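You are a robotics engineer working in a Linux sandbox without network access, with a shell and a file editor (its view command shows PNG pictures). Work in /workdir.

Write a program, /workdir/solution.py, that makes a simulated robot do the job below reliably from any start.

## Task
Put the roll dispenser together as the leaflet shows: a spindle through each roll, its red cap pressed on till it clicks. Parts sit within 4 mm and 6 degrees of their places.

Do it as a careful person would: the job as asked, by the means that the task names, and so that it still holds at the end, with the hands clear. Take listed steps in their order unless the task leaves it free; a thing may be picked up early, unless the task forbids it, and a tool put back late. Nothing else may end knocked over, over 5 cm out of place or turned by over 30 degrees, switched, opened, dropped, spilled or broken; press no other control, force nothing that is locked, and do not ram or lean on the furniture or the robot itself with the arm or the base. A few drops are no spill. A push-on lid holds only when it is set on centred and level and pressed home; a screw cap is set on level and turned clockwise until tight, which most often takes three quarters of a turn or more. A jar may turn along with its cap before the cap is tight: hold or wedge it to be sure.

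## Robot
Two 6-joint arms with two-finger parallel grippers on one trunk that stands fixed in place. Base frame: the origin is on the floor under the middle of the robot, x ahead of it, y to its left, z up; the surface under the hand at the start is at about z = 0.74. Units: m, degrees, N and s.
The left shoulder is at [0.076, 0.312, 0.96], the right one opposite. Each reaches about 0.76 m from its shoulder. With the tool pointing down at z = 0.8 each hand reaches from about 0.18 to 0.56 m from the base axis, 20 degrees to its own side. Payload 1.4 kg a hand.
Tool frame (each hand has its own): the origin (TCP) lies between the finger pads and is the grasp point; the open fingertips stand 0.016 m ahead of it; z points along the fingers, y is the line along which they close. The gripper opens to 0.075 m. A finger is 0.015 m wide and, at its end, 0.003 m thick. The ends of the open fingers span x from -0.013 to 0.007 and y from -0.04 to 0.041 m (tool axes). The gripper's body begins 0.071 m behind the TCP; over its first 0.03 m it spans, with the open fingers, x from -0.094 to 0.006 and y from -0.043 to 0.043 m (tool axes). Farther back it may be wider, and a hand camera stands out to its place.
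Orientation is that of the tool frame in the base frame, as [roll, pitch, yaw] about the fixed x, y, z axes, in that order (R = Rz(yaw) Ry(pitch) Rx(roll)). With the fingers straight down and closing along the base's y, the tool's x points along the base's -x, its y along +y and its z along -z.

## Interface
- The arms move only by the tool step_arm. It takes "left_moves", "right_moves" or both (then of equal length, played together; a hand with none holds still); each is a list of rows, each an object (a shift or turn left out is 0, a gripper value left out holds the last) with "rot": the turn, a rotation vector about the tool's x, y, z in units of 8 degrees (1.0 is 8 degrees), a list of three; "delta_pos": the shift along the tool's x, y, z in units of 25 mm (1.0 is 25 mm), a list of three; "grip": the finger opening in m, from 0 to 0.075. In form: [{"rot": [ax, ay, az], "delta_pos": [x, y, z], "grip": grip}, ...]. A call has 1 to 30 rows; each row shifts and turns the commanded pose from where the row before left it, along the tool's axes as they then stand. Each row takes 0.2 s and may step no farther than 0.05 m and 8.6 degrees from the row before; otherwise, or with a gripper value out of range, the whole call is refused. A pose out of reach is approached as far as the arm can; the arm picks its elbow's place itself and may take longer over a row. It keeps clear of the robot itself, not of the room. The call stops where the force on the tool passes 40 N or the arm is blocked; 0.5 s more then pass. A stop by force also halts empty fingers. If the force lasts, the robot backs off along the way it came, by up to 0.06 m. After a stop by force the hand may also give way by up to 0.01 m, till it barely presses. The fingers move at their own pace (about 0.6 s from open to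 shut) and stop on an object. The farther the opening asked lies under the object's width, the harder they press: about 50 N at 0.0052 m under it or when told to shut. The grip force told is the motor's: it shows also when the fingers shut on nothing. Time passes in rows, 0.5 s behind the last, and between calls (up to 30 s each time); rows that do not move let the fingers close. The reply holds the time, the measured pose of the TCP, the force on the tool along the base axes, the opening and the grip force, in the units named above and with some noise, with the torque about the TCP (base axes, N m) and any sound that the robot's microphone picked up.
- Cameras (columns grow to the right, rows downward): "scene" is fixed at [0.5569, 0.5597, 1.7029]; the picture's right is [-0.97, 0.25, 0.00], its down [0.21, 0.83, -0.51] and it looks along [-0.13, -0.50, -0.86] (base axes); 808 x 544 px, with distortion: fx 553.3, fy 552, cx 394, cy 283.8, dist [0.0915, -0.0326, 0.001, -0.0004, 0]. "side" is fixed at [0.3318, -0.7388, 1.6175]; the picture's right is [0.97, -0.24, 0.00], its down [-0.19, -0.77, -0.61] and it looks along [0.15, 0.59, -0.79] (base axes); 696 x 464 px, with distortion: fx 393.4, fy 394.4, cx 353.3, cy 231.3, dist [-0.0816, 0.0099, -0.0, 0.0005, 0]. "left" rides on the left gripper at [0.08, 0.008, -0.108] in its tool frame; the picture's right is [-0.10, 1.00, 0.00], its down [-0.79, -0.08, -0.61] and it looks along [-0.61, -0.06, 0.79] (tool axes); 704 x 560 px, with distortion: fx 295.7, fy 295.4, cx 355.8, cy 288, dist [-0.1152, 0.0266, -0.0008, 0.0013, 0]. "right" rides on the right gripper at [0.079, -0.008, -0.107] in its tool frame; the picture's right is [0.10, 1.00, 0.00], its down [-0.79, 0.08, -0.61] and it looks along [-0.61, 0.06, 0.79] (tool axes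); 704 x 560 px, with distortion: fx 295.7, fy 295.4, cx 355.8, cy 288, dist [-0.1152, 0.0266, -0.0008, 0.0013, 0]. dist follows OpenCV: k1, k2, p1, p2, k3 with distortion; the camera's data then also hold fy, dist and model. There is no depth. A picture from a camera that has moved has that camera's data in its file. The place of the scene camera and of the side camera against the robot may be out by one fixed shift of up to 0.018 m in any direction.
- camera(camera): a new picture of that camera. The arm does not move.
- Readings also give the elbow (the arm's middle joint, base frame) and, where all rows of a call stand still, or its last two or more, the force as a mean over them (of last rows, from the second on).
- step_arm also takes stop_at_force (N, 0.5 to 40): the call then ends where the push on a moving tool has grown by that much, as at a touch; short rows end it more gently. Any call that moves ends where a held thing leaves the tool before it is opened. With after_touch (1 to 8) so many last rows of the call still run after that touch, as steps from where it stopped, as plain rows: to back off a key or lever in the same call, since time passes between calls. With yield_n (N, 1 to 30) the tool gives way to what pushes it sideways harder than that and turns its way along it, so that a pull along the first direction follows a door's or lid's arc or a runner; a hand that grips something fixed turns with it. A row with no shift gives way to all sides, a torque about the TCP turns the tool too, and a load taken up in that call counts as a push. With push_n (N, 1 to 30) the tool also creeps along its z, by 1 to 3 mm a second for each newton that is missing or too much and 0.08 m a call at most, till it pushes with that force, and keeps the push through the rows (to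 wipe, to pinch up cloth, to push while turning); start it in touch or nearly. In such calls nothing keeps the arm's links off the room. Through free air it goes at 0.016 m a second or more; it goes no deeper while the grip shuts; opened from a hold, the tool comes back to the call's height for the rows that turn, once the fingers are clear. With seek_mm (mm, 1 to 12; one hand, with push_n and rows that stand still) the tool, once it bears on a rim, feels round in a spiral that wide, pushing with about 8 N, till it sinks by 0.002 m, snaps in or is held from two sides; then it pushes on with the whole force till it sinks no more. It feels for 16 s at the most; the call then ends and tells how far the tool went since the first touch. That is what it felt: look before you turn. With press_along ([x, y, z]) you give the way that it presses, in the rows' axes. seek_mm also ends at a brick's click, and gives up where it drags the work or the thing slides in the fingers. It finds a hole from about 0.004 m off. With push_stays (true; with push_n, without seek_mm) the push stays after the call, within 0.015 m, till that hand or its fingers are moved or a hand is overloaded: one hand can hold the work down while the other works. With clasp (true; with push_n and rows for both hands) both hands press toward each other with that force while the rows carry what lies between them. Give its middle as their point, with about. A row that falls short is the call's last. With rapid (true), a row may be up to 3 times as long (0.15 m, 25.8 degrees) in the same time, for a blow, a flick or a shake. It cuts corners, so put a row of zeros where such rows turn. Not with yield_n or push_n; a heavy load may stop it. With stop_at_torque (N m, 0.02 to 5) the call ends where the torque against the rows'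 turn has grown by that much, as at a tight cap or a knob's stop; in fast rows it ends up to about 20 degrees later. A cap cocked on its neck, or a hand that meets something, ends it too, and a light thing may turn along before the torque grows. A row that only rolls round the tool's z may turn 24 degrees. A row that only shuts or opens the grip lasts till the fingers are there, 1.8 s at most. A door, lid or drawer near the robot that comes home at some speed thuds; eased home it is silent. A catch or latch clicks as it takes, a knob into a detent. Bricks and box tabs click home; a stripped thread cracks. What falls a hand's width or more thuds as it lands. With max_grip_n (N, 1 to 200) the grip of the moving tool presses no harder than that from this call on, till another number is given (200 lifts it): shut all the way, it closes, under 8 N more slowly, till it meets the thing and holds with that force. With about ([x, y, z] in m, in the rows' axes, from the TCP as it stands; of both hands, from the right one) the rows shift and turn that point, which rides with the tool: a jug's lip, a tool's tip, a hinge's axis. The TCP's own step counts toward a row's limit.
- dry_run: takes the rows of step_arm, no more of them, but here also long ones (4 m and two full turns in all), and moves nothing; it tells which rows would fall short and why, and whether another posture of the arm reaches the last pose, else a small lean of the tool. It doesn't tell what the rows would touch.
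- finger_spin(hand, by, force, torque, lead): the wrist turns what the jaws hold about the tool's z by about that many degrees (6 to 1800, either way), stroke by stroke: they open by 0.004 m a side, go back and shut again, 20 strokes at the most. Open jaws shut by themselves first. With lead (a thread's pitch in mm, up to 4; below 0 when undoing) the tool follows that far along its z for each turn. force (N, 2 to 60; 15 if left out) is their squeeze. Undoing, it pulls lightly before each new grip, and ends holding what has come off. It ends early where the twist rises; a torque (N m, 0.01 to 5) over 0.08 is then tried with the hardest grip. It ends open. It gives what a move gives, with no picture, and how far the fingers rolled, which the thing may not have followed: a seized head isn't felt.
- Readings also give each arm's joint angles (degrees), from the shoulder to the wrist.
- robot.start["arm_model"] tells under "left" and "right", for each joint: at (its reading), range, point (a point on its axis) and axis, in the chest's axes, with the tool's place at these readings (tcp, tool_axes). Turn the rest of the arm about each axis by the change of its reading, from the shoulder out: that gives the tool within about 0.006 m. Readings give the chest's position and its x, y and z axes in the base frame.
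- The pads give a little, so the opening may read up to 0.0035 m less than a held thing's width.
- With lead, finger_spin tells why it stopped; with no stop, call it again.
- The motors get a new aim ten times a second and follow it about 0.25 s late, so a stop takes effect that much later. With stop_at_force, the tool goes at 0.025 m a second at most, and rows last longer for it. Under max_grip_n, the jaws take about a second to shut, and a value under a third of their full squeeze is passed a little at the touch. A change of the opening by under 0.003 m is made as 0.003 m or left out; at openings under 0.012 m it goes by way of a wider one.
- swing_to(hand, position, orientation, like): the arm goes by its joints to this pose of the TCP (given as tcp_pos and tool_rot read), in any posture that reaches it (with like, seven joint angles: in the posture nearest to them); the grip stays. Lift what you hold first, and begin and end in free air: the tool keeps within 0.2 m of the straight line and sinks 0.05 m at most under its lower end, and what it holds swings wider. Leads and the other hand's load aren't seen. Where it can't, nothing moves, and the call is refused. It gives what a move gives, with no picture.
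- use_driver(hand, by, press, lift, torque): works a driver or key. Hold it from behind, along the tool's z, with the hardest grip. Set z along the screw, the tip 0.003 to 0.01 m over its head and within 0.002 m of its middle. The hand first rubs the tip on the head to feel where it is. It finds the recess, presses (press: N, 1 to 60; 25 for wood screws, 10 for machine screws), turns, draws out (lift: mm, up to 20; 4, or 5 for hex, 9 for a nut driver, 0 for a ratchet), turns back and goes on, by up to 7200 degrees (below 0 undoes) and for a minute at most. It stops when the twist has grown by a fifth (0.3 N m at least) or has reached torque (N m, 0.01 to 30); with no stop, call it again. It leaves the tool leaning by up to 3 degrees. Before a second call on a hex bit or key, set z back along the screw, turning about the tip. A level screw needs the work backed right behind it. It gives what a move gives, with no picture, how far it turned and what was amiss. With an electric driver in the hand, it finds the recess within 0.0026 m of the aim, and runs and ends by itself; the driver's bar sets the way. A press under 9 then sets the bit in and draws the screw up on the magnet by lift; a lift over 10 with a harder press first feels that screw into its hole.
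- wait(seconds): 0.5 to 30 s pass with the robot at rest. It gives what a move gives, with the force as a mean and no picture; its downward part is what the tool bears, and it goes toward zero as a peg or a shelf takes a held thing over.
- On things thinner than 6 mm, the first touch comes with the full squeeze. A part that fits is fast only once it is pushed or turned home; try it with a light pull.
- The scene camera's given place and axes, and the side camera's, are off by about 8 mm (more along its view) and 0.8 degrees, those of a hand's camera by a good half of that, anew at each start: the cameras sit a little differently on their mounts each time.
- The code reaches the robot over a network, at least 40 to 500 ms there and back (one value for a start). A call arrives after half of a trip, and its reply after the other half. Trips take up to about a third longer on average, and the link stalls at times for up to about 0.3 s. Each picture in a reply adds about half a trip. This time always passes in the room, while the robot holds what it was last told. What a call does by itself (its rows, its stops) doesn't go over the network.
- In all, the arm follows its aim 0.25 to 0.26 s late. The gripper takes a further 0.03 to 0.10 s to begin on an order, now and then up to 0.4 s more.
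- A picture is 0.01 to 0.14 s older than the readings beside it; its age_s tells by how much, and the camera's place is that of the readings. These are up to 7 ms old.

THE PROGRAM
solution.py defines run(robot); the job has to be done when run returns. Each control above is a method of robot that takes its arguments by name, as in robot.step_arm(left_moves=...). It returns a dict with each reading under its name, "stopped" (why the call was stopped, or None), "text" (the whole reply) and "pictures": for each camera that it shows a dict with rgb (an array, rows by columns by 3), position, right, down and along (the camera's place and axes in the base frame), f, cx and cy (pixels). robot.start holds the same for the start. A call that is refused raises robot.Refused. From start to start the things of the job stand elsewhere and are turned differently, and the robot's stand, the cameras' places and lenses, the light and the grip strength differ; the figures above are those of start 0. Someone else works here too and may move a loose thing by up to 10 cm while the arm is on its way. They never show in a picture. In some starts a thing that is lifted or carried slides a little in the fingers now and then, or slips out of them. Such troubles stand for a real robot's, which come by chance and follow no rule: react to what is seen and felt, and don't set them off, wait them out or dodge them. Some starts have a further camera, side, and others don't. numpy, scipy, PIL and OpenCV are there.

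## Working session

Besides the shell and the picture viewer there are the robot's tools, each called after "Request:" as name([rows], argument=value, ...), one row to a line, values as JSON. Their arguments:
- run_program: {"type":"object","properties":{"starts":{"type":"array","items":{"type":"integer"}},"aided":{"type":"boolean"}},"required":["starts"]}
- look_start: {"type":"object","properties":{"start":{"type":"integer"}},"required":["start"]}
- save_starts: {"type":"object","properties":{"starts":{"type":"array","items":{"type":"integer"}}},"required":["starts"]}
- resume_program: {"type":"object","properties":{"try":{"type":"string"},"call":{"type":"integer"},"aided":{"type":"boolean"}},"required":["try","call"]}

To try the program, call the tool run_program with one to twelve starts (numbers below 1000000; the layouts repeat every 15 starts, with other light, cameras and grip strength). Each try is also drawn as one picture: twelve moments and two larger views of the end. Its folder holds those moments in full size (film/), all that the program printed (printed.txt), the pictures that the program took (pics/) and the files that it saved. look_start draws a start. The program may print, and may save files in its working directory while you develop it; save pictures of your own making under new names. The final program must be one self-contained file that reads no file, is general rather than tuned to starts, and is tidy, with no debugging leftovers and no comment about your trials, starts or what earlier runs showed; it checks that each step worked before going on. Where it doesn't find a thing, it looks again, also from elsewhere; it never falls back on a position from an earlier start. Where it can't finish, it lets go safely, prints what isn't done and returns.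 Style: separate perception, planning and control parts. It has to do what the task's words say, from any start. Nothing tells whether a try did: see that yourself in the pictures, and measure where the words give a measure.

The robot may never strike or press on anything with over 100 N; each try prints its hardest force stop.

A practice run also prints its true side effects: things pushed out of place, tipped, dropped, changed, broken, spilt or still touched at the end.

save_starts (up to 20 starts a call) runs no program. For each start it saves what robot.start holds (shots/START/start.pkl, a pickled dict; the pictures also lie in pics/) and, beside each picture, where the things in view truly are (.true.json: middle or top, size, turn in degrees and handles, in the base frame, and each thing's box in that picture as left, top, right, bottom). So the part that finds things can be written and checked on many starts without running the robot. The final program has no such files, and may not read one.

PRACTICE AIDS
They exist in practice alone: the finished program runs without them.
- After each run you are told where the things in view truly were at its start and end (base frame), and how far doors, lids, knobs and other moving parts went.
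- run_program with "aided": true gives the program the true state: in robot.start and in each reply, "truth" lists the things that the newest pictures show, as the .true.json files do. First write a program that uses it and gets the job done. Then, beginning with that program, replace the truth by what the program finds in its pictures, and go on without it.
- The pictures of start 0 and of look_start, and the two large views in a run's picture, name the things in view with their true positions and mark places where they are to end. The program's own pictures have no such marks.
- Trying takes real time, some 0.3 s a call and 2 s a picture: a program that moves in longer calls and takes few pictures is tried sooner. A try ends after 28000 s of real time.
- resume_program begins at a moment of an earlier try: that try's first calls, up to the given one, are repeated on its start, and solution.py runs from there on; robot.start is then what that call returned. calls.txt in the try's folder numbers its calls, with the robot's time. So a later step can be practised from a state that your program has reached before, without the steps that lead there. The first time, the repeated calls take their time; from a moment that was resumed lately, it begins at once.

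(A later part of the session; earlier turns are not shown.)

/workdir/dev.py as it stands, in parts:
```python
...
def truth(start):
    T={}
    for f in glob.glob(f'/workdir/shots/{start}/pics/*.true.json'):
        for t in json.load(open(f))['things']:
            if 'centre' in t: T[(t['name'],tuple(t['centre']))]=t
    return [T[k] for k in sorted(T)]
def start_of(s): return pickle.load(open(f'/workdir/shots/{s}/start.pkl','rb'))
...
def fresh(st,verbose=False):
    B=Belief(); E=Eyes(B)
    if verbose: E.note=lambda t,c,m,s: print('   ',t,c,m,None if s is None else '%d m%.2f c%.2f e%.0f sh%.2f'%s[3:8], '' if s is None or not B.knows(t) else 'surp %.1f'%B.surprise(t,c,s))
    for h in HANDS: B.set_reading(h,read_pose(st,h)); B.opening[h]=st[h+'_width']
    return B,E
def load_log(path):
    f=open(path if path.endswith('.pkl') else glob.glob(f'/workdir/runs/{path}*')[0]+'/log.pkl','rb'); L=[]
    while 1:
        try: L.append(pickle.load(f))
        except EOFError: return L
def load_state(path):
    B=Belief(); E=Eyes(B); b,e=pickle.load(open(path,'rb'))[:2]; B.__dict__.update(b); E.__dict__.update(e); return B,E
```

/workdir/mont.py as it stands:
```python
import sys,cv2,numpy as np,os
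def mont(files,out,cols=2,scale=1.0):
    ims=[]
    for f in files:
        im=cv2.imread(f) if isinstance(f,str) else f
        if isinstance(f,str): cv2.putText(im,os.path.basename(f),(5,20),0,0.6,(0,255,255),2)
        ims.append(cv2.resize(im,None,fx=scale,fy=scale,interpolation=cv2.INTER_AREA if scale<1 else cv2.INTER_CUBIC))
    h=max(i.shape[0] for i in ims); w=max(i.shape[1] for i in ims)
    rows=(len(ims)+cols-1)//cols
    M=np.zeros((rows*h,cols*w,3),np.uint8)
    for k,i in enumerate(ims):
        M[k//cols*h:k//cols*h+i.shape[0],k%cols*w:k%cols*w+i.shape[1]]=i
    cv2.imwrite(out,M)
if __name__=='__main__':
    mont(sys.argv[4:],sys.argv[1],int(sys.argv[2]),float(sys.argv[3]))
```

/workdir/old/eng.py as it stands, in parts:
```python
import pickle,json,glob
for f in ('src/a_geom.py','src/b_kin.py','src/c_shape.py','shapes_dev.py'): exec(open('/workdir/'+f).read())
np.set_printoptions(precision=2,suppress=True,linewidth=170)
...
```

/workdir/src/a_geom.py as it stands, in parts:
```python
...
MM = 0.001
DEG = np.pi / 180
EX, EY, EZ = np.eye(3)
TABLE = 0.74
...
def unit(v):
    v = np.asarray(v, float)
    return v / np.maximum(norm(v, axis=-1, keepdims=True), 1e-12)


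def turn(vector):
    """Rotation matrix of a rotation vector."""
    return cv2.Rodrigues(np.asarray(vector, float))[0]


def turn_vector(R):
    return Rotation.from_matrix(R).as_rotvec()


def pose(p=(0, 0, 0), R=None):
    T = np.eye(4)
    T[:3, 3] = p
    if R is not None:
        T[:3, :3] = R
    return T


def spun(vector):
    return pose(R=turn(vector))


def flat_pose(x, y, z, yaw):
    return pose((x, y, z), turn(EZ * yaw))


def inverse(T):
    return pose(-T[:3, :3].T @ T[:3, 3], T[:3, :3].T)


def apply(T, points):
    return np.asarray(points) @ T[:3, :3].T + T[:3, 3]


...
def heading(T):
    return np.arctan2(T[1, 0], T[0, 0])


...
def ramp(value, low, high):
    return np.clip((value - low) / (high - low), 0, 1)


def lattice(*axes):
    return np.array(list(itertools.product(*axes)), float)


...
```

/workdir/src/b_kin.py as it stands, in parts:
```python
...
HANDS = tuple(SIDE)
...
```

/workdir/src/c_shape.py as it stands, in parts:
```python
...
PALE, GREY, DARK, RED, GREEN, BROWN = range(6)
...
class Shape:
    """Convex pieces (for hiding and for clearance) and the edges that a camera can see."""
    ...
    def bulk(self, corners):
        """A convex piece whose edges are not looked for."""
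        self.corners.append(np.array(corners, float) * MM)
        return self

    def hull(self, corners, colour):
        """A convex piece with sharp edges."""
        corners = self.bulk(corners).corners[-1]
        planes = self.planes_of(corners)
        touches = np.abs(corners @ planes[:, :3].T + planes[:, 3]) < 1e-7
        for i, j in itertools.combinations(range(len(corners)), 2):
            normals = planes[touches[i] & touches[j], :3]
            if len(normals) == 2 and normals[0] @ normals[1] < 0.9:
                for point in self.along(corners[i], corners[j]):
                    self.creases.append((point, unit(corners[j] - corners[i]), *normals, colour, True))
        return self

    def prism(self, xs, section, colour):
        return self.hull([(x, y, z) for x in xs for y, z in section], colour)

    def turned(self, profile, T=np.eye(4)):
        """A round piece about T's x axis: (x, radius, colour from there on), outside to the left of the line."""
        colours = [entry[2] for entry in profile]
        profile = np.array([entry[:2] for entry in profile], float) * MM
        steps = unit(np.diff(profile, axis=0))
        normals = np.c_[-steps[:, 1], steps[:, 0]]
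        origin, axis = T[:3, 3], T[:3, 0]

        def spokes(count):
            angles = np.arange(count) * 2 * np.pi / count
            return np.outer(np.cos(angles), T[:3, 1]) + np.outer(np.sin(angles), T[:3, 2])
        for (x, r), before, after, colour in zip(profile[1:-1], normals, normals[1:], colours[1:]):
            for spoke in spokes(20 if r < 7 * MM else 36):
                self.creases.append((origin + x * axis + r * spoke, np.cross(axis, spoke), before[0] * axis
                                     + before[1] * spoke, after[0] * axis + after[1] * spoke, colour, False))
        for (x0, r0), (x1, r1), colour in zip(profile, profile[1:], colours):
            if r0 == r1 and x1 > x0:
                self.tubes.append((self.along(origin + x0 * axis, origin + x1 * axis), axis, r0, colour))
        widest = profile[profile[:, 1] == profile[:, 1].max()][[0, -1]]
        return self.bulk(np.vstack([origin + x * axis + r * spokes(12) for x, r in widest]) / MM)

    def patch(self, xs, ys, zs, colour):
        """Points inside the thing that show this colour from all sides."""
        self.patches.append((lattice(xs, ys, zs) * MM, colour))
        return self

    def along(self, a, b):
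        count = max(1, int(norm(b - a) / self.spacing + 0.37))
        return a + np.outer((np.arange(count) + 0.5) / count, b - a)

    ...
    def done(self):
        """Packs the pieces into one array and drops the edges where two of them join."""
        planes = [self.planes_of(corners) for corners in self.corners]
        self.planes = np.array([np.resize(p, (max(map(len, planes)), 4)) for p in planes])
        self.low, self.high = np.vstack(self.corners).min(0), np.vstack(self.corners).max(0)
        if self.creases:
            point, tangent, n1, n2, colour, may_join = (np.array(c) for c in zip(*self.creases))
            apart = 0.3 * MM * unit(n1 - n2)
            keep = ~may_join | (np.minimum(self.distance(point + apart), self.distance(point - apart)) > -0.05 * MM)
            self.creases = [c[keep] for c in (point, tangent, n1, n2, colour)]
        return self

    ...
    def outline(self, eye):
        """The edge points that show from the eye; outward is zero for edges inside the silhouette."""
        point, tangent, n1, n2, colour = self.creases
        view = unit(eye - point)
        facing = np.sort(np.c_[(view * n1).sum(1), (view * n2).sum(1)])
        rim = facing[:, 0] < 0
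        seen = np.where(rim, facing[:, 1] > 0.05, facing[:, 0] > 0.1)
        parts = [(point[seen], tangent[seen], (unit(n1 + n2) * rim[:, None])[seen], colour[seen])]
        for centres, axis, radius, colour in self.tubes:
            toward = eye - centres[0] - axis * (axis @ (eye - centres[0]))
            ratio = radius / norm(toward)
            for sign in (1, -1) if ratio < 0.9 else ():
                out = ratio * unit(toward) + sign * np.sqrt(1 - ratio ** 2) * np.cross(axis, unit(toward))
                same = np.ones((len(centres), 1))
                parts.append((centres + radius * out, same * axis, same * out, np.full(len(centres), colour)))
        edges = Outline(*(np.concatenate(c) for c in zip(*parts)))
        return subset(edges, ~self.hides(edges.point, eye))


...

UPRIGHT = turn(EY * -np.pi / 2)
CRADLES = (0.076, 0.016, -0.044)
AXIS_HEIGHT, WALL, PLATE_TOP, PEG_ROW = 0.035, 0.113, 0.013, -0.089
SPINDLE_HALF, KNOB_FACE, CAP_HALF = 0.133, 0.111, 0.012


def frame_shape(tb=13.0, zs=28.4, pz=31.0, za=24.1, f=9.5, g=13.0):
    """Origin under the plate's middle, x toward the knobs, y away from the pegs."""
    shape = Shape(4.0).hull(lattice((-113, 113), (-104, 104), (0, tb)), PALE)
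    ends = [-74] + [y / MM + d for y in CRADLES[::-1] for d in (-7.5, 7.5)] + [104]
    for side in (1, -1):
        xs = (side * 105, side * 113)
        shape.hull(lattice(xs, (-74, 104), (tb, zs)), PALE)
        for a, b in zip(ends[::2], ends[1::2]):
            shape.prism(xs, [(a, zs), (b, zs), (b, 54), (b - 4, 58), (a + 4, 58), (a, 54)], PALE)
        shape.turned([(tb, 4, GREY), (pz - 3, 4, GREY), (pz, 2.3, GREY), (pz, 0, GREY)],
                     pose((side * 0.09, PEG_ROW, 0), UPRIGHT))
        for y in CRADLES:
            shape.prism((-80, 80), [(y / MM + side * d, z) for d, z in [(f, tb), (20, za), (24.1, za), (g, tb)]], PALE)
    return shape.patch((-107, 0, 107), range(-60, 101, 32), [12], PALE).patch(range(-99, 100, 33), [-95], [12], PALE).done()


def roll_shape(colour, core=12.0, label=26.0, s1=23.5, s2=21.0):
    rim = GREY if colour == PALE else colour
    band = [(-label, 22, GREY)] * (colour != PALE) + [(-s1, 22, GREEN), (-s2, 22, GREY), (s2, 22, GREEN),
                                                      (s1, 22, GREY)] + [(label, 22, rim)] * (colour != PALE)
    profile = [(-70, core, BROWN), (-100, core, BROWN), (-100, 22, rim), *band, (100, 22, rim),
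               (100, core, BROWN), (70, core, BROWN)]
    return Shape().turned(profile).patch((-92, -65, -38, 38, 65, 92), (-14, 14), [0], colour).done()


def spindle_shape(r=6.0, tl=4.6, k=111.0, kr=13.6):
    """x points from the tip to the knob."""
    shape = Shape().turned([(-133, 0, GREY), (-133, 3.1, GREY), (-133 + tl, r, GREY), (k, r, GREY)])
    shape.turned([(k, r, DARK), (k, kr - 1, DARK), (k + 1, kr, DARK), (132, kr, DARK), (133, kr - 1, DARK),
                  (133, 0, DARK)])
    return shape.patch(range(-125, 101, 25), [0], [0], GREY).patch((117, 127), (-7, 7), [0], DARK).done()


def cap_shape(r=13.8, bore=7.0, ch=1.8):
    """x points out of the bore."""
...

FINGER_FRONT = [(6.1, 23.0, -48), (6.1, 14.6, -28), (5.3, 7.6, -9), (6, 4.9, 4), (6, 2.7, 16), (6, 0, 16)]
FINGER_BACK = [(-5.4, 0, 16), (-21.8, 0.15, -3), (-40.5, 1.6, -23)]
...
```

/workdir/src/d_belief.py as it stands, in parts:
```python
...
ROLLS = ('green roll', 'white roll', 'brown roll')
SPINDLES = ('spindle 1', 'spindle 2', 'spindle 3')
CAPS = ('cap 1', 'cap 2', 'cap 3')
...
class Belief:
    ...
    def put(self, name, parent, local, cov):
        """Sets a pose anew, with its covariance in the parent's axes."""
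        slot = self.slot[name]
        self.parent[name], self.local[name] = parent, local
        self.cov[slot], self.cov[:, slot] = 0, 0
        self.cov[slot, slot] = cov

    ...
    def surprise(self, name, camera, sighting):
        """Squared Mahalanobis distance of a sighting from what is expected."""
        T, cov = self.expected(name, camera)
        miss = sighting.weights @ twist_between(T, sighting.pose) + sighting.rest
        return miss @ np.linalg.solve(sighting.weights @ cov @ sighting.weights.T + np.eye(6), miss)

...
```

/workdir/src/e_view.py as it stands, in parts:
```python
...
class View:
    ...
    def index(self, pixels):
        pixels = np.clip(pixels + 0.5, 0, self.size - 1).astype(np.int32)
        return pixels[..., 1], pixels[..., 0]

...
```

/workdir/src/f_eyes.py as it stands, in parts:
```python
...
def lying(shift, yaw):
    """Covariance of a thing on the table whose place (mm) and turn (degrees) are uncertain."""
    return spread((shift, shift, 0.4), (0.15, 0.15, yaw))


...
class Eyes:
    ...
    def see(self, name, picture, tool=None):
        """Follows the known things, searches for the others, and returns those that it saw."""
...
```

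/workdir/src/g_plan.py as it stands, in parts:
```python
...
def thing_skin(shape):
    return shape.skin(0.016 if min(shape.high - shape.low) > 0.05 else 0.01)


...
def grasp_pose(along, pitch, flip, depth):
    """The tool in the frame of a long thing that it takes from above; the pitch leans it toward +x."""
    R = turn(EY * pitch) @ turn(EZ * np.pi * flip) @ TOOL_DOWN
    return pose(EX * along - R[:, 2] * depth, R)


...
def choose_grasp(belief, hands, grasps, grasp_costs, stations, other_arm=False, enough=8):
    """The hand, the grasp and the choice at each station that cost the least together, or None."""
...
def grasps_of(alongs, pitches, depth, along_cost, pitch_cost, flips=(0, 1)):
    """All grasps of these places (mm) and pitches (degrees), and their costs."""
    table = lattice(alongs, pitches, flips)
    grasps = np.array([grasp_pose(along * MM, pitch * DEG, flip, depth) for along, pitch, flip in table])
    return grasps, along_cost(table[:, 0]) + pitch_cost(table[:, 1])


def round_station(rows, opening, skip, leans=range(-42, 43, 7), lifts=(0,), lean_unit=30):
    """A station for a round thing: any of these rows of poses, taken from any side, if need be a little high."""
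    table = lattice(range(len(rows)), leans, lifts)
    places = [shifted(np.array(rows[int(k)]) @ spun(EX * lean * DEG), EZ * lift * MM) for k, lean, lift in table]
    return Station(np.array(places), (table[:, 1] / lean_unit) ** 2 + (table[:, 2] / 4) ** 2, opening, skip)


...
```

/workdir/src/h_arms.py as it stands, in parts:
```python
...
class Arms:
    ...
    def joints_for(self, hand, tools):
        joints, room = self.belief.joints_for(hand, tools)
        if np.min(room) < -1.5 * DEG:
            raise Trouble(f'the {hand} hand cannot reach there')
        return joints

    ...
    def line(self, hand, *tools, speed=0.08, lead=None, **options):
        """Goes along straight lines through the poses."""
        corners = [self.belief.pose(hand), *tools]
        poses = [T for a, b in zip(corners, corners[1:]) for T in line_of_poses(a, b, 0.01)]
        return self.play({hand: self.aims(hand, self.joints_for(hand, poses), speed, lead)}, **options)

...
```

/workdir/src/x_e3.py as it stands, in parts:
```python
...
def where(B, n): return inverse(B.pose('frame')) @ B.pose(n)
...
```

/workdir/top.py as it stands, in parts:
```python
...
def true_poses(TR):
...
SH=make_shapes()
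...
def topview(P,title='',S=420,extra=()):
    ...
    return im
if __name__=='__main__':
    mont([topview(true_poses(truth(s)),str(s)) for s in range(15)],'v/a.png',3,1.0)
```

View /workdir/v/a.png

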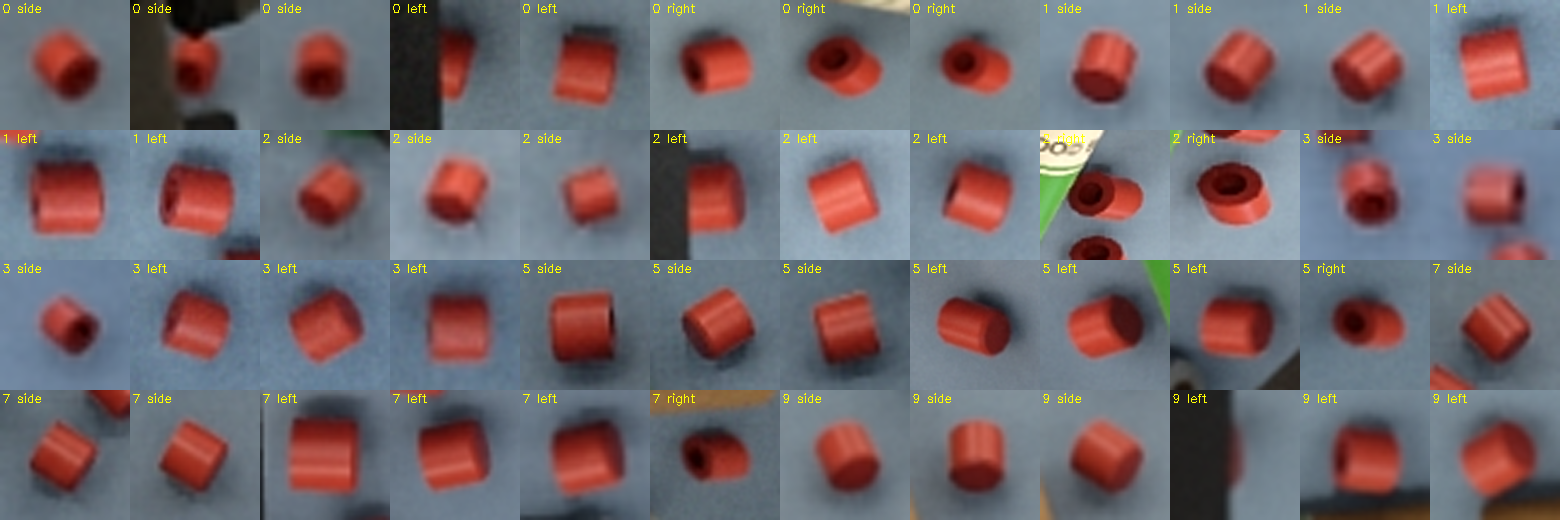

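```bash
cd /workdir && python3 - <<'E'
import re
s=open('src/c_shape.py').read()
old=s[s.index("    def turned(self"):s.index("    def patch(self")]
new='''    def turned(self, profile, T=np.eye(4)):
        """A round piece about T's x axis: (x, radius, colour from there on), outside to the left of the line."""
        colours = [entry[2] for entry in profile]
        profile = np.array([entry[:2] for entry in profile], float) * MM
        steps = unit(np.diff(profile, axis=0))
        normals = np.c_[-steps[:, 1], steps[:, 0]]
        origin, axis = T[:3, 3], T[:3, 0]

        def spokes(count):
            angles = np.arange(count) * 2 * np.pi / count
            return np.outer(np.cos(angles), T[:3, 1]) + np.outer(np.sin(angles), T[:3, 2])
        for k, (x, r) in enumerate(profile[1:-1]):
            colour, away = colours[k + 1], np.zeros(3)
            if normals[k] @ normals[k + 1] > 0.999:
                colour, away = (colours[k], axis) if colour == GREY else (colour, -axis)
            for spoke in spokes(20 if r < 7 * MM else 36):
                before, after = normals[k:k + 2] @ [axis, spoke]
                point = origin + x * axis + r * spoke
                self.creases.append((point, np.cross(axis, spoke), before, after, away, colour, False))
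        for (x0, r0), (x1, r1), colour in zip(profile, profile[1:], colours):
            if r0 == r1 and x1 > x0:
                self.tubes.append((self.along(origin + x0 * axis, origin + x1 * axis), axis, r0, colour))
        widest = profile[profile[:, 1] == profile[:, 1].max()][[0, -1]]
        return self.bulk(np.vstack([origin + x * axis + r * spokes(12) for x, r in widest]) / MM)

'''
s=s.replace(old,new)
s=s.replace("self.creases.append((point, unit(corners[j] - corners[i]), *normals, colour, True))","self.creases.append((point, unit(corners[j] - corners[i]), *normals, np.zeros(3), colour, True))")
s=s.replace("point, tangent, n1, n2, colour, may_join = (np","point, tangent, n1, n2, away, colour, may_join = (np")
s=s.replace("for c in (point, tangent, n1, n2, colour)]","for c in (point, tangent, n1, n2, away, colour)]")
s=s.replace('''        """The edge points that show from the eye; outward is zero for edges inside the silhouette."""
        point, tangent, n1, n2, colour = self.creases''','''        """The edge points that show from the eye; outward leads off their colour, and is zero for mere folds."""
        point, tangent, n1, n2, away, colour = self.creases''')
s=s.replace("(unit(n1 + n2) * rim[:, None])[seen]","(unit(n1 + n2) * rim[:, None] + away)[seen]")
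a=s.index("UPRIGHT = turn"); b=s.index("FINGER_FRONT =")
s=s[:a]+'''UPRIGHT = turn(EY * -np.pi / 2)
CRADLES = (0.076, 0.016, -0.044)
AXIS_HEIGHT, WALL, PLATE_TOP, PEG_ROW = 0.0355, 0.113, 0.013, -0.089
SPINDLE_HALF, KNOB_FACE, CAP_HALF = 0.133, 0.111, 0.012


def frame_shape():
    """Origin under the plate's middle, x toward the knobs, y away from the pegs."""
    shape = Shape(4.0).hull(lattice((-113, 113), (-104, 104), (0, 13)), GREY)
    ends = [-74] + [y / MM + d for y in CRADLES[::-1] for d in (-7.5, 7.5)] + [104]
    for side in (1, -1):
        xs = (side * 105, side * 113)
        shape.hull(lattice(xs, (-74, 104), (13, 28.4)), GREY)
        for a, b in zip(ends[::2], ends[1::2]):
            shape.prism(xs, [(a, 28.4), (b, 28.4), (b, 54), (b - 4, 58), (a + 4, 58), (a, 54)], GREY)
        peg = pose((side * 0.09, PEG_ROW, 0), UPRIGHT)
        shape.turned([(13, 4, GREY), (28, 4, GREY), (31, 2.3, GREY), (31, 0, GREY)], peg)
        for y in CRADLES:
            rail = [(y / MM + side * d, z) for d, z in [(9.5, 13), (20, 24.1), (24.1, 24.1), (13, 13)]]
            shape.prism((-80, 80), rail, GREY)
    shape.patch((-107, 0, 107), range(-60, 101, 32), [12], PALE)
    return shape.patch(range(-99, 100, 33), [-95], [12], PALE).done()


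def roll_shape(colour):
    """A card core, and a pale label with two green stripes round the middle."""
    wrapper = GREY if colour == PALE else colour
    label = [(-25.3, 22, GREY), (-23, 22, GREEN), (-20, 22, GREY), (20, 22, GREEN), (23, 22, GREY), (25.3, 22, wrapper)]
    profile = [(-70, 12, BROWN), (-100, 12, BROWN), (-100, 22, wrapper), *(label[1:-1] if colour == PALE else label),
               (100, 22, wrapper), (100, 12, BROWN), (70, 12, BROWN)]
    return Shape().turned(profile).patch((-92, -65, -38, 38, 65, 92), (-14, 14), [0], colour).done()


def spindle_shape():
    """x points from the tip to the knob."""
    shaft = [(-133, 0), (-133, 3.1), (-128.4, 6), (111, 6)]
    knob = [(111, 6), (111, 12.6), (112, 13.6), (132, 13.6), (133, 12.6), (133, 0)]
    shape = Shape().turned([(x, r, GREY) for x, r in shaft]).turned([(x, r, DARK) for x, r in knob])
    return shape.patch(range(-125, 101, 25), [0], [0], GREY).patch((117, 127), (-7, 7), [0], DARK).done()


def cap_shape():
    """x points out of the bore."""
    profile = [(-12, 0), (-12, 12), (-10.2, 13.8), (12, 13.8), (12, 0)]
    return Shape().turned([(x, r, RED) for x, r in profile]).patch((-8, 8), (-9, 0, 9), [0], RED).done()


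def bar_shape():
    shape = Shape(4.0).hull(lattice((-110, 110), (-10, 10), (-11, 11)), GREY)
    for x, side in itertools.product((-0.09, 0.09), (1, -1)):
        hole = pose((x, 0, 0), turn(EY * side * np.pi / 2))
        shape.turned([(11, 6, GREY), (11, 5, GREY), (6, 5, GREY)], hole).corners.pop()
    return shape.patch(range(-105, 106, 30), (-5, 5), [0], GREY).done()


def rest_shape():
    """Origin under the board's middle; the spindles lie along x, in three pairs of V blocks."""
    shape = Shape(4.0).hull(lattice((-100, 100), (-80, 80), (0, 5)), BROWN)
    for x, y, side in itertools.product((-80, 80), (-60, 0, 60), (1, -1)):
        section = [(2, 5), (2, 15), (12, 24), (16, 22), (16, 5)]
        shape.bulk([(x + dx, y + side * dy, z) for dx in (-6, 6) for dy, z in section])
    return shape.patch(range(-90, 91, 45), (-75, -30, 30, 75), [5], BROWN).done()


def leaflet_shape():
    """Origin under the middle of the sheet's lower edge, y to the back."""
    shape = Shape(8.0).prism((-210, 210), [(0, 0), (1, 0), (151, 265), (150, 265)], PALE)
    shape.bulk([(x, y, z) for x in (-205, 205) for y, z in [(10, 0), (193, 0), (128, 212)]])
    for share in (0.04, 0.3, 0.6):
        shape.patch(range(-195, 196, 65), [150 * share], [265 * share], PALE)
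    return shape.done()


'''+s[b:]
open('src/c_shape.py','w').write(s)
E
cat > t6.py <<'E'
exec(open('dev.py').read())
from types import MethodType
run=sys.argv[1]; want=sys.argv[2].split(',')
L=load_log(run); d=glob.glob(f'runs/{run}*')[0]
for i,(name,kw,r) in enumerate(L):
    if name!='camera' or not os.path.exists(d+f'/pre{i}.pkl') or (len(sys.argv)>3 and str(i) not in sys.argv[3:]): continue
    c=kw['camera']; p=r['pictures'][c]
    B,E=load_state(d+f'/pre{i}.pkl'); out=[]
    E.note=lambda t,c,m,s: any(w in t for w in want) and out.append('%s%s:%s'%(t[:1]+t[-1:],{False:'',True:'*','search':'?'}[m],'-' if s is None else '%d/m%.2f/c%.2f/sh%.1f/s%.0f'%(s.count,s.matched,s.coloured,s.share,B.surprise(t,c,s))))
    seen=E.see(c,p)
    print(i,c[0],' '.join(out),'|',[('%.1f'%(B.local[n][0,3]/MM)) for n in ROLLS if B.parent.get(n)=='frame' and n in seen])
E
python3 t6.py 007 frame,roll
```

```text
2 l bl:244/m0.99/c0.88/sh1.0/s9 | []
8 l bl:163/m0.98/c0.88/sh0.7/s2 | []
10 l fe:212/m0.92/c0.67/sh0.2/s4 gl:225/m0.94/c0.64/sh0.9/s26 wl:159/m0.99/c0.84/sh0.7/s6 bl:164/m0.82/c0.58/sh0.7/s1 gl*:226/m0.78/c0.82/sh0.9/s30 | ['-0.4', '-1.2']
16 l fe:384/m0.54/c0.75/sh0.4/s12 gl:223/m0.52/c0.55/sh0.9/s29 wl:168/m0.99/c0.84/sh0.7/s61 bl:242/m0.95/c0.88/sh1.0/s13 gl*:224/m0.87/c0.76/sh0.9/s106 wl*:167/m1.00/c0.83/sh0.7/s53 | ['-0.2', '-1.6', '-3.6']
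19 r  | []
24 r  | []
26 l fe:598/m0.87/c0.87/sh0.5/s7 gl:251/m0.91/c0.52/sh0.8/s3 wl:229/m0.97/c0.66/sh0.8/s4 bl:256/m0.88/c0.65/sh0.8/s12 | ['0.4', '-0.7', '-0.7']
30 l fe:596/m0.89/c0.88/sh0.5/s1 gl:251/m0.91/c0.54/sh0.8/s3 wl:229/m0.96/c0.66/sh0.8/s2 bl:259/m0.81/c0.65/sh0.8/s2 | ['0.4', '-0.7', '-0.5']
34 l fe:559/m0.87/c0.88/sh0.5/s0 gl:251/m0.90/c0.53/sh0.8/s2 wl:229/m0.97/c0.66/sh0.8/s1 bl:243/m0.81/c0.63/sh0.8/s3 | ['0.3', '-0.7', '-0.5']
37 r fe:307/m0.51/c0.88/sh0.3/s9 gl:171/m0.24/c0.48/sh0.6/s2 wl:155/m0.56/c0.68/sh0.6/s2 bl:158/m0.58/c0.61/sh0.5/s76 gl*:111/m0.60/c0.84/sh0.4/s114 bl*:158/m0.82/c0.89/sh0.5/s249 | ['-0.9', '-5.8']
39 r  | []
43 r  | []
45 l fe:589/m0.87/c0.88/sh0.5/s1 gl:251/m0.91/c0.53/sh0.8/s2 wl:229/m0.97/c0.66/sh0.8/s1 bl:254/m0.86/c0.65/sh0.8/s2 | ['0.4', '-0.8', '-1.1']
54 l fe:568/m0.84/c0.85/sh0.5/s0 gl:251/m0.90/c0.54/sh0.8/s2 wl:220/m0.95/c0.65/sh0.8/s2 bl:255/m0.85/c0.65/sh0.8/s2 | ['0.4', '-0.8', '-1.1']
57 r fe:264/m0.87/c0.87/sh0.3/s3 gl:62/m0.48/c0.73/sh0.2/s8 wl:55/m0.91/c1.00/sh0.2/s24 bl:52/m0.77/c0.70/sh0.2/s4 gl*:60/m1.00/c1.00/sh0.2/s70 wl*:55/m0.69/c0.95/sh0.2/s762 | ['-1.1']
59 l  | []
63 l  | []
70 l fe:358/m0.76/c0.77/sh0.3/s4 gl:89/m0.92/c0.55/sh0.3/s11 wl:72/m0.81/c0.86/sh0.3/s7 bl:66/m0.83/c0.98/sh0.2/s11 | ['0.2', '-0.9', '-1.2']
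77 l fe:333/m0.60/c0.94/sh0.3/s19 gl:153/m0.62/c0.59/sh0.5/s52 wl:127/m0.87/c0.77/sh0.5/s35 bl:114/m0.66/c0.85/sh0.4/s13 gl*:161/m0.82/c0.76/sh0.5/s90 wl*:121/m0.88/c0.85/sh0.5/s60 | ['1.0', '-2.3', '-1.2']
84 l fe:284/m0.29/c0.67/sh0.3/s23 gl:188/m0.49/c0.69/sh0.6/s26 wl:146/m0.58/c0.59/sh0.5/s27 bl:149/m0.61/c0.60/sh0.5/s25 fe*:310/m0.54/c0.95/sh0.3/s124 gl*:189/m0.49/c0.68/sh0.6/s32 wl*:149/m0.81/c0.80/sh0.6/s81 bl*:143/m0.73/c0.74/sh0.5/s67 | ['4.6', '1.7']
90 l fe:399/m0.62/c0.90/sh0.4/s19 gl:166/m0.63/c0.61/sh0.5/s57 wl:151/m0.61/c0.59/sh0.5/s21 bl:138/m0.61/c0.87/sh0.4/s9 gl*:173/m0.75/c0.74/sh0.6/s133 | ['2.1', '4.6', '-1.2']
```

```bash
cd /workdir && python3 top.py && cat > t6.py <<'E'
exec(open('top.py').read().split("if __name__")[0])
def world(s):
    B,E=fresh(start_of(s))
    for n,T in true_poses(truth(s)).items(): B.put(n,None,T,lying(1,1))
    return B
for s in range(15):
    B=world(s); out=[]
    for alongs in (range(-45,46,15),range(-100,101,20)):
      for leans in ((0,),range(-10,11,5),range(-20,21,5),range(-30,31,5),range(-45,46,5)):
        G,C=grasps_of(alongs,range(-45,46,9),.009,lambda a:(a/60)**2,lambda p:(p/30)**2)
        st=round_station([[B.pose('bar')]],.034,('bar',),leans,(0,3,6),8)
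        ch=choose_grasp(B,HANDS,G,C,[st])
        if ch:
            T=inverse(B.pose('bar'))@st.places[ch.picks[0],0]
            out.append('%s al %.0f pitch %.0f lean %.0f lift %.0f'%(ch.hand,ch.grasp[0,3]/MM,np.arcsin(ch.grasp[0,2])/DEG,turn_vector(T[:3,:3])[0]/DEG,T[2,3]/MM)); break
      else: out.append('-')
    print(s,B.pose('bar')[:2,3],'%.0f'%(heading(B.pose('bar'))/DEG),out)
E
python3 t6.py
```

```text
0 [ 0.51 -0.53] 171 ['right al 1 pitch -9 lean 0 lift 0', 'right al 1 pitch -9 lean 0 lift 0']
1 [ 0.51 -0.25] -14 ['right al 0 pitch 0 lean 0 lift 0', 'right al 0 pitch 0 lean 0 lift 0']
2 [ 0.62 -0.56] -145 ['right al 48 pitch -18 lean 10 lift 3', 'right al 43 pitch -18 lean 10 lift 3']
3 [ 0.72 -0.26] -79 ['-', '-']
4 [ 0.29 -0.57] -58 ['right al 0 pitch 0 lean 0 lift 0', 'right al 0 pitch 0 lean 0 lift 0']
5 [ 0.54 -0.81] 177 ['right al 51 pitch -45 lean 15 lift 6', 'right al 106 pitch -45 lean 5 lift 3']
6 [ 0.64 -0.17] -91 ['right al 30 pitch 0 lean 15 lift 3', 'right al 20 pitch 0 lean 15 lift 3']
7 [ 0.43 -0.44] -4 ['right al 0 pitch 0 lean 0 lift 0', 'right al 0 pitch 0 lean 0 lift 0']
8 [ 0.64 -0.32] 23 ['right al -33 pitch 18 lean 0 lift 0', 'right al -43 pitch 18 lean 0 lift 0']
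9 [ 0.47 -0.38] 168 ['right al 0 pitch 0 lean 0 lift 0', 'right al 0 pitch 0 lean 0 lift 0']
10 [ 0.62 -0.25] -17 ['right al -18 pitch 18 lean 0 lift 0', 'right al -23 pitch 18 lean 0 lift 0']
11 [ 0.6  -0.67] 161 ['right al 50 pitch -36 lean 0 lift 0', 'right al 45 pitch -36 lean 0 lift 0']
12 [ 0.5  -0.53] 24 ['right al -1 pitch 9 lean 0 lift 0', 'right al -1 pitch 9 lean 0 lift 0']
13 [ 0.67 -0.48] -2 ['right al -20 pitch 36 lean 0 lift 0', 'right al -25 pitch 36 lean 0 lift 0']
14 [ 0.53 -0.74] 20 ['right al -49 pitch 27 lean -15 lift 6', 'right al -86 pitch 45 lean -10 lift 3']
```

View /workdir/v/a.png

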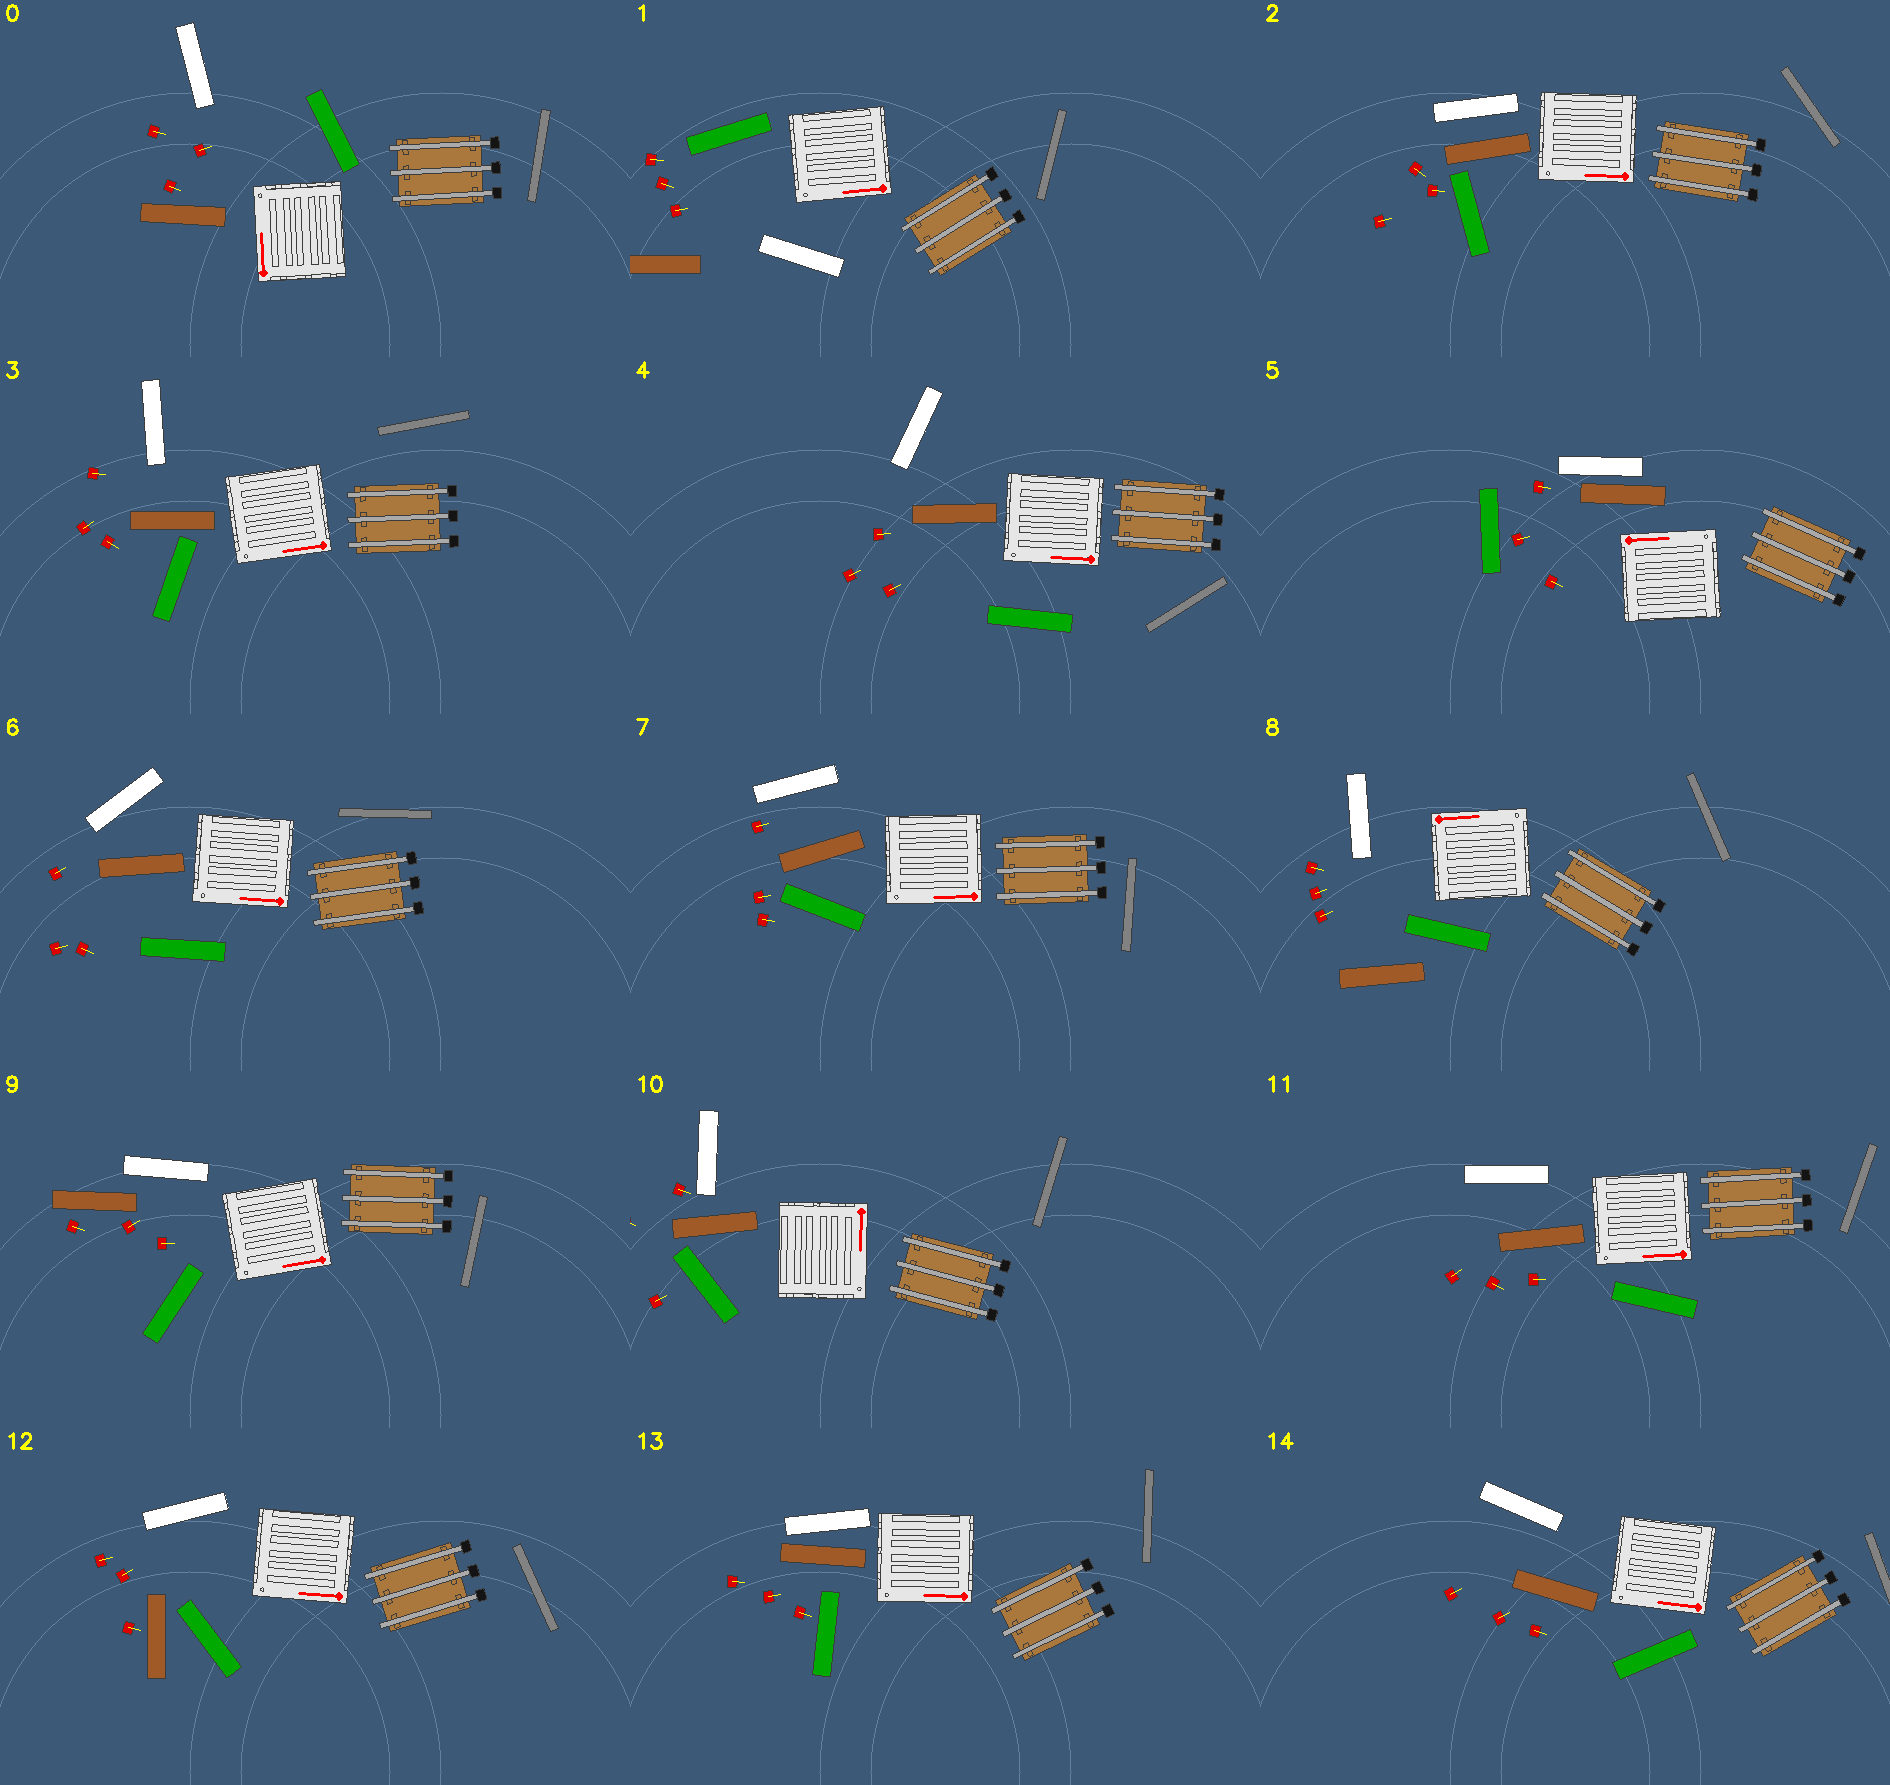

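```bash
cd /workdir && cat > src/h_work.py <<'E'
# ======================================================================================
# Planning: how each part is held, and where it goes
# ======================================================================================
LOOSE = (*ROLLS, *SPINDLES, *CAPS, 'bar')
HALF_TURN = spun(EZ * np.pi)
SPINDLE_HOME, SPINDLE_START, CAP_HOME, CAP_START = 0.004, 0.258, -0.127, -0.152
BAR_SEAT = pose((0, PEG_ROW, PLATE_TOP + 0.011))
Hold = namedtuple('Hold', 'width opening force')
HOLDS = {'frame': Hold(0.008, 0.03, 200), 'bar': Hold(0.02, 0.036, 200),
         **dict.fromkeys(ROLLS, Hold(0.044, 0.058, 20)), **dict.fromkeys(SPINDLES + CAPS, Hold(0.027, 0.044, 200))}


def on_axis(cradle, x=0.0, up=0.0):
    """A pose on a cradle's axis, in the frame's own axes."""
    return pose((x, CRADLES[cradle], AXIS_HEIGHT + up))


def knob_grasp(pitch, flip=0):
    return grasp_pose(0.1225 + 0.1 * MM * pitch, pitch * DEG, flip, 0.005)


def cap_grasp(pitch, flip=1):
    return grasp_pose(-0.002, -pitch * DEG, flip, 0.006)


# ======================================================================================
# Planning: room to work in
# ======================================================================================
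NEAR_EDGE = 0.21
# Areas in the frame's own axes (middle, half size) that have to be free: under the frame,
# along the spindles' way in, and where the caps are pressed on.
FOOTPRINT = (0.0, 0.0), (0.113, 0.104)
LANE = (0.265, 0.016), (0.152, 0.088)
CAP_SIDE = (-0.185, 0.016), (0.075, 0.088)


def area_gaps(sites, area, points):
    """For each pose of the frame, how far the nearest of the points stays outside the area."""
    local = (points[:, :2] - sites[:, None, :2, 3]) @ sites[:, :2, :2]
    return (np.abs(local - area[0]) - area[1]).max(2).min(1)


def ground_plan(belief, name):
    points = thing_skin(belief.shapes[name])
    points = apply(belief.pose(name), points)
    points = points[points[:, 2] < TABLE + 0.12]
    return points[np.unique(np.round(points[:, :2] / 0.012), axis=0, return_index=True)[1]]


def work_reach(belief, sites):
    """For each pose of the frame, the least room that the joints have in the work at both its ends."""
    leans = np.array([spun(EX * lean * DEG) for lean in (-16, -8, 0, 8, 16)])
    rooms = []
    for hand, xs, grasp in (('right', (SPINDLE_HOME, SPINDLE_START), knob_grasp(25)), ('left', (CAP_HOME, CAP_START), cap_grasp(33))):
        for cradle in (0, 2):
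            tools = np.array([on_axis(cradle, x, up) @ leans @ grasp for x in xs for up in (0, 0.04)])
            room = belief.joints_for(hand, sites[:, None, None] @ tools)[1].min(1)
            rooms.append((room - np.array([4, 1.5, 0, 1.5, 4]) * DEG).max(1))
    return np.min(rooms, 0)
E
mv src/h_arms.py src/i_arms.py
cat > t6.py <<'E'
exec(open('top.py').read().split("if __name__")[0])
def world(s):
    B,E=fresh(start_of(s))
    for n,T in true_poses(truth(s)).items(): B.put(n,None,T,lying(1,1))
    return B
sites=np.array([flat_pose(x,y,TABLE,a*DEG) for x,y,a in lattice(np.arange(.32,.56,.02),np.arange(-.26,.32,.02),range(-150,-29,5))])
B=world(0); t=time.time(); room=work_reach(B,sites); print(time.time()-t,len(sites))
ok=(room>3*DEG)&((sites@[-.113,-.104,0,1])[:,0]>NEAR_EDGE)&((sites@[.113,-.104,0,1])[:,0]>NEAR_EDGE)
sites,room=sites[ok],room[ok]; print(len(sites))
for a in range(-150,-29,10):
    m=np.abs(np.arctan2(sites[:,1,0],sites[:,0,0])/DEG-a)<1
    if m.any(): k=np.flatnonzero(m)[room[m].argmax()]; print(a,m.sum(),sites[m][:,:2,3].min(0),sites[m][:,:2,3].max(0),'best',sites[k][:2,3],room[k]/DEG)
ims=[]
for s in range(15):
    B=world(s)
    fixed=np.vstack([ground_plan(B,n) for n in ('rest',*SPINDLES)])
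    gap=np.min([area_gaps(sites,a,fixed)-m for a,m in ((FOOTPRINT,.01),(LANE,0),(CAP_SIDE,0))],0)
    n_rel=sum(area_gaps(sites,FOOTPRINT,ground_plan(B,n))<.03 for n in ROLLS)+sum(np.min([area_gaps(sites,a,ground_plan(B,n))-m for a,m in ((FOOTPRINT,.03),(LANE,.01),(CAP_SIDE,.01))],0)<0 for n in (*CAPS,'bar'))
    cost=3*ramp(gap,.025,0)**2+np.where(gap<0,10-gap*100,0)+3*ramp(room,14*DEG,3*DEG)**2+.6*n_rel
    k=cost.argmin(); print(s,sites[k][:2,3],'%.0f'%(heading(sites[k])/DEG),'gap %.0f room %.0f relays %d cost %.1f'%(gap[k]/MM,room[k]/DEG,n_rel[k],cost[k]))
    P=true_poses(truth(s)); P['frame']=sites[k]
    ims.append(topview(P,str(s),extra=[('spindle 1',SH['spindle 1'],sites[k]@on_axis(c,SPINDLE_START)) for c in range(3)]))
mont(ims,'v/a.png',3,.9)
E
python3 t6.py
```

```text
1.5726065635681152 9750
460
-120 2 [ 0.36 -0.16] [ 0.36 -0.14] best [ 0.36 -0.14] 6.762983797601138
-110 32 [ 0.36 -0.26] [ 0.44 -0.08] best [ 0.36 -0.14] 18.001804185814418
-100 65 [ 0.34 -0.18] [ 0.5 -0. ] best [ 0.42 -0.08] 18.653912551697204
-90 71 [ 0.32 -0.08] [0.54 0.1 ] best [ 0.44 -0.  ] 16.517800969860623
-80 46 [ 0.34 -0.  ] [0.46 0.18] best [0.38 0.06] 16.924411744000842
-70 12 [0.36 0.08] [0.38 0.24] best [0.36 0.18] 10.555128206510851
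0 [0.36 0.24] -70 gap 13 room 5 relays 2 cost 3.9
1 [0.54 0.1 ] -90 gap -9 room 4 relays 1 cost 17.0
2 [ 0.34 -0.08] -105 gap 4 room 12 relays 0 cost 2.2
3 [0.32 0.02] -90 gap -7 room 6 relays 0 cost 15.3
4 [ 0.36 -0.16] -110 gap 46 room 16 relays 3 cost 1.8
5 [ 0.36 -0.16] -115 gap 16 room 13 relays 1 cost 1.0
6 [ 0.32 -0.  ] -90 gap -68 room 11 relays 0 cost 20.0
7 [ 0.32 -0.  ] -90 gap 2 room 11 relays 1 cost 3.4
8 [ 0.32 -0.  ] -90 gap -74 room 11 relays 0 cost 20.6
9 [ 0.34 -0.1 ] -105 gap 33 room 17 relays 1 cost 0.6
10 [ 0.36 -0.2 ] -110 gap -71 room 11 relays 0 cost 20.4
11 [ 0.36 -0.18] -115 gap 55 room 11 relays 1 cost 0.8
12 [ 0.34 -0.04] -95 gap -25 room 14 relays 0 cost 15.5
13 [ 0.34 -0.08] -105 gap -55 room 12 relays 0 cost 18.6
14 [0.34 0.08] -75 gap 38 room 17 relays 3 cost 1.8
```

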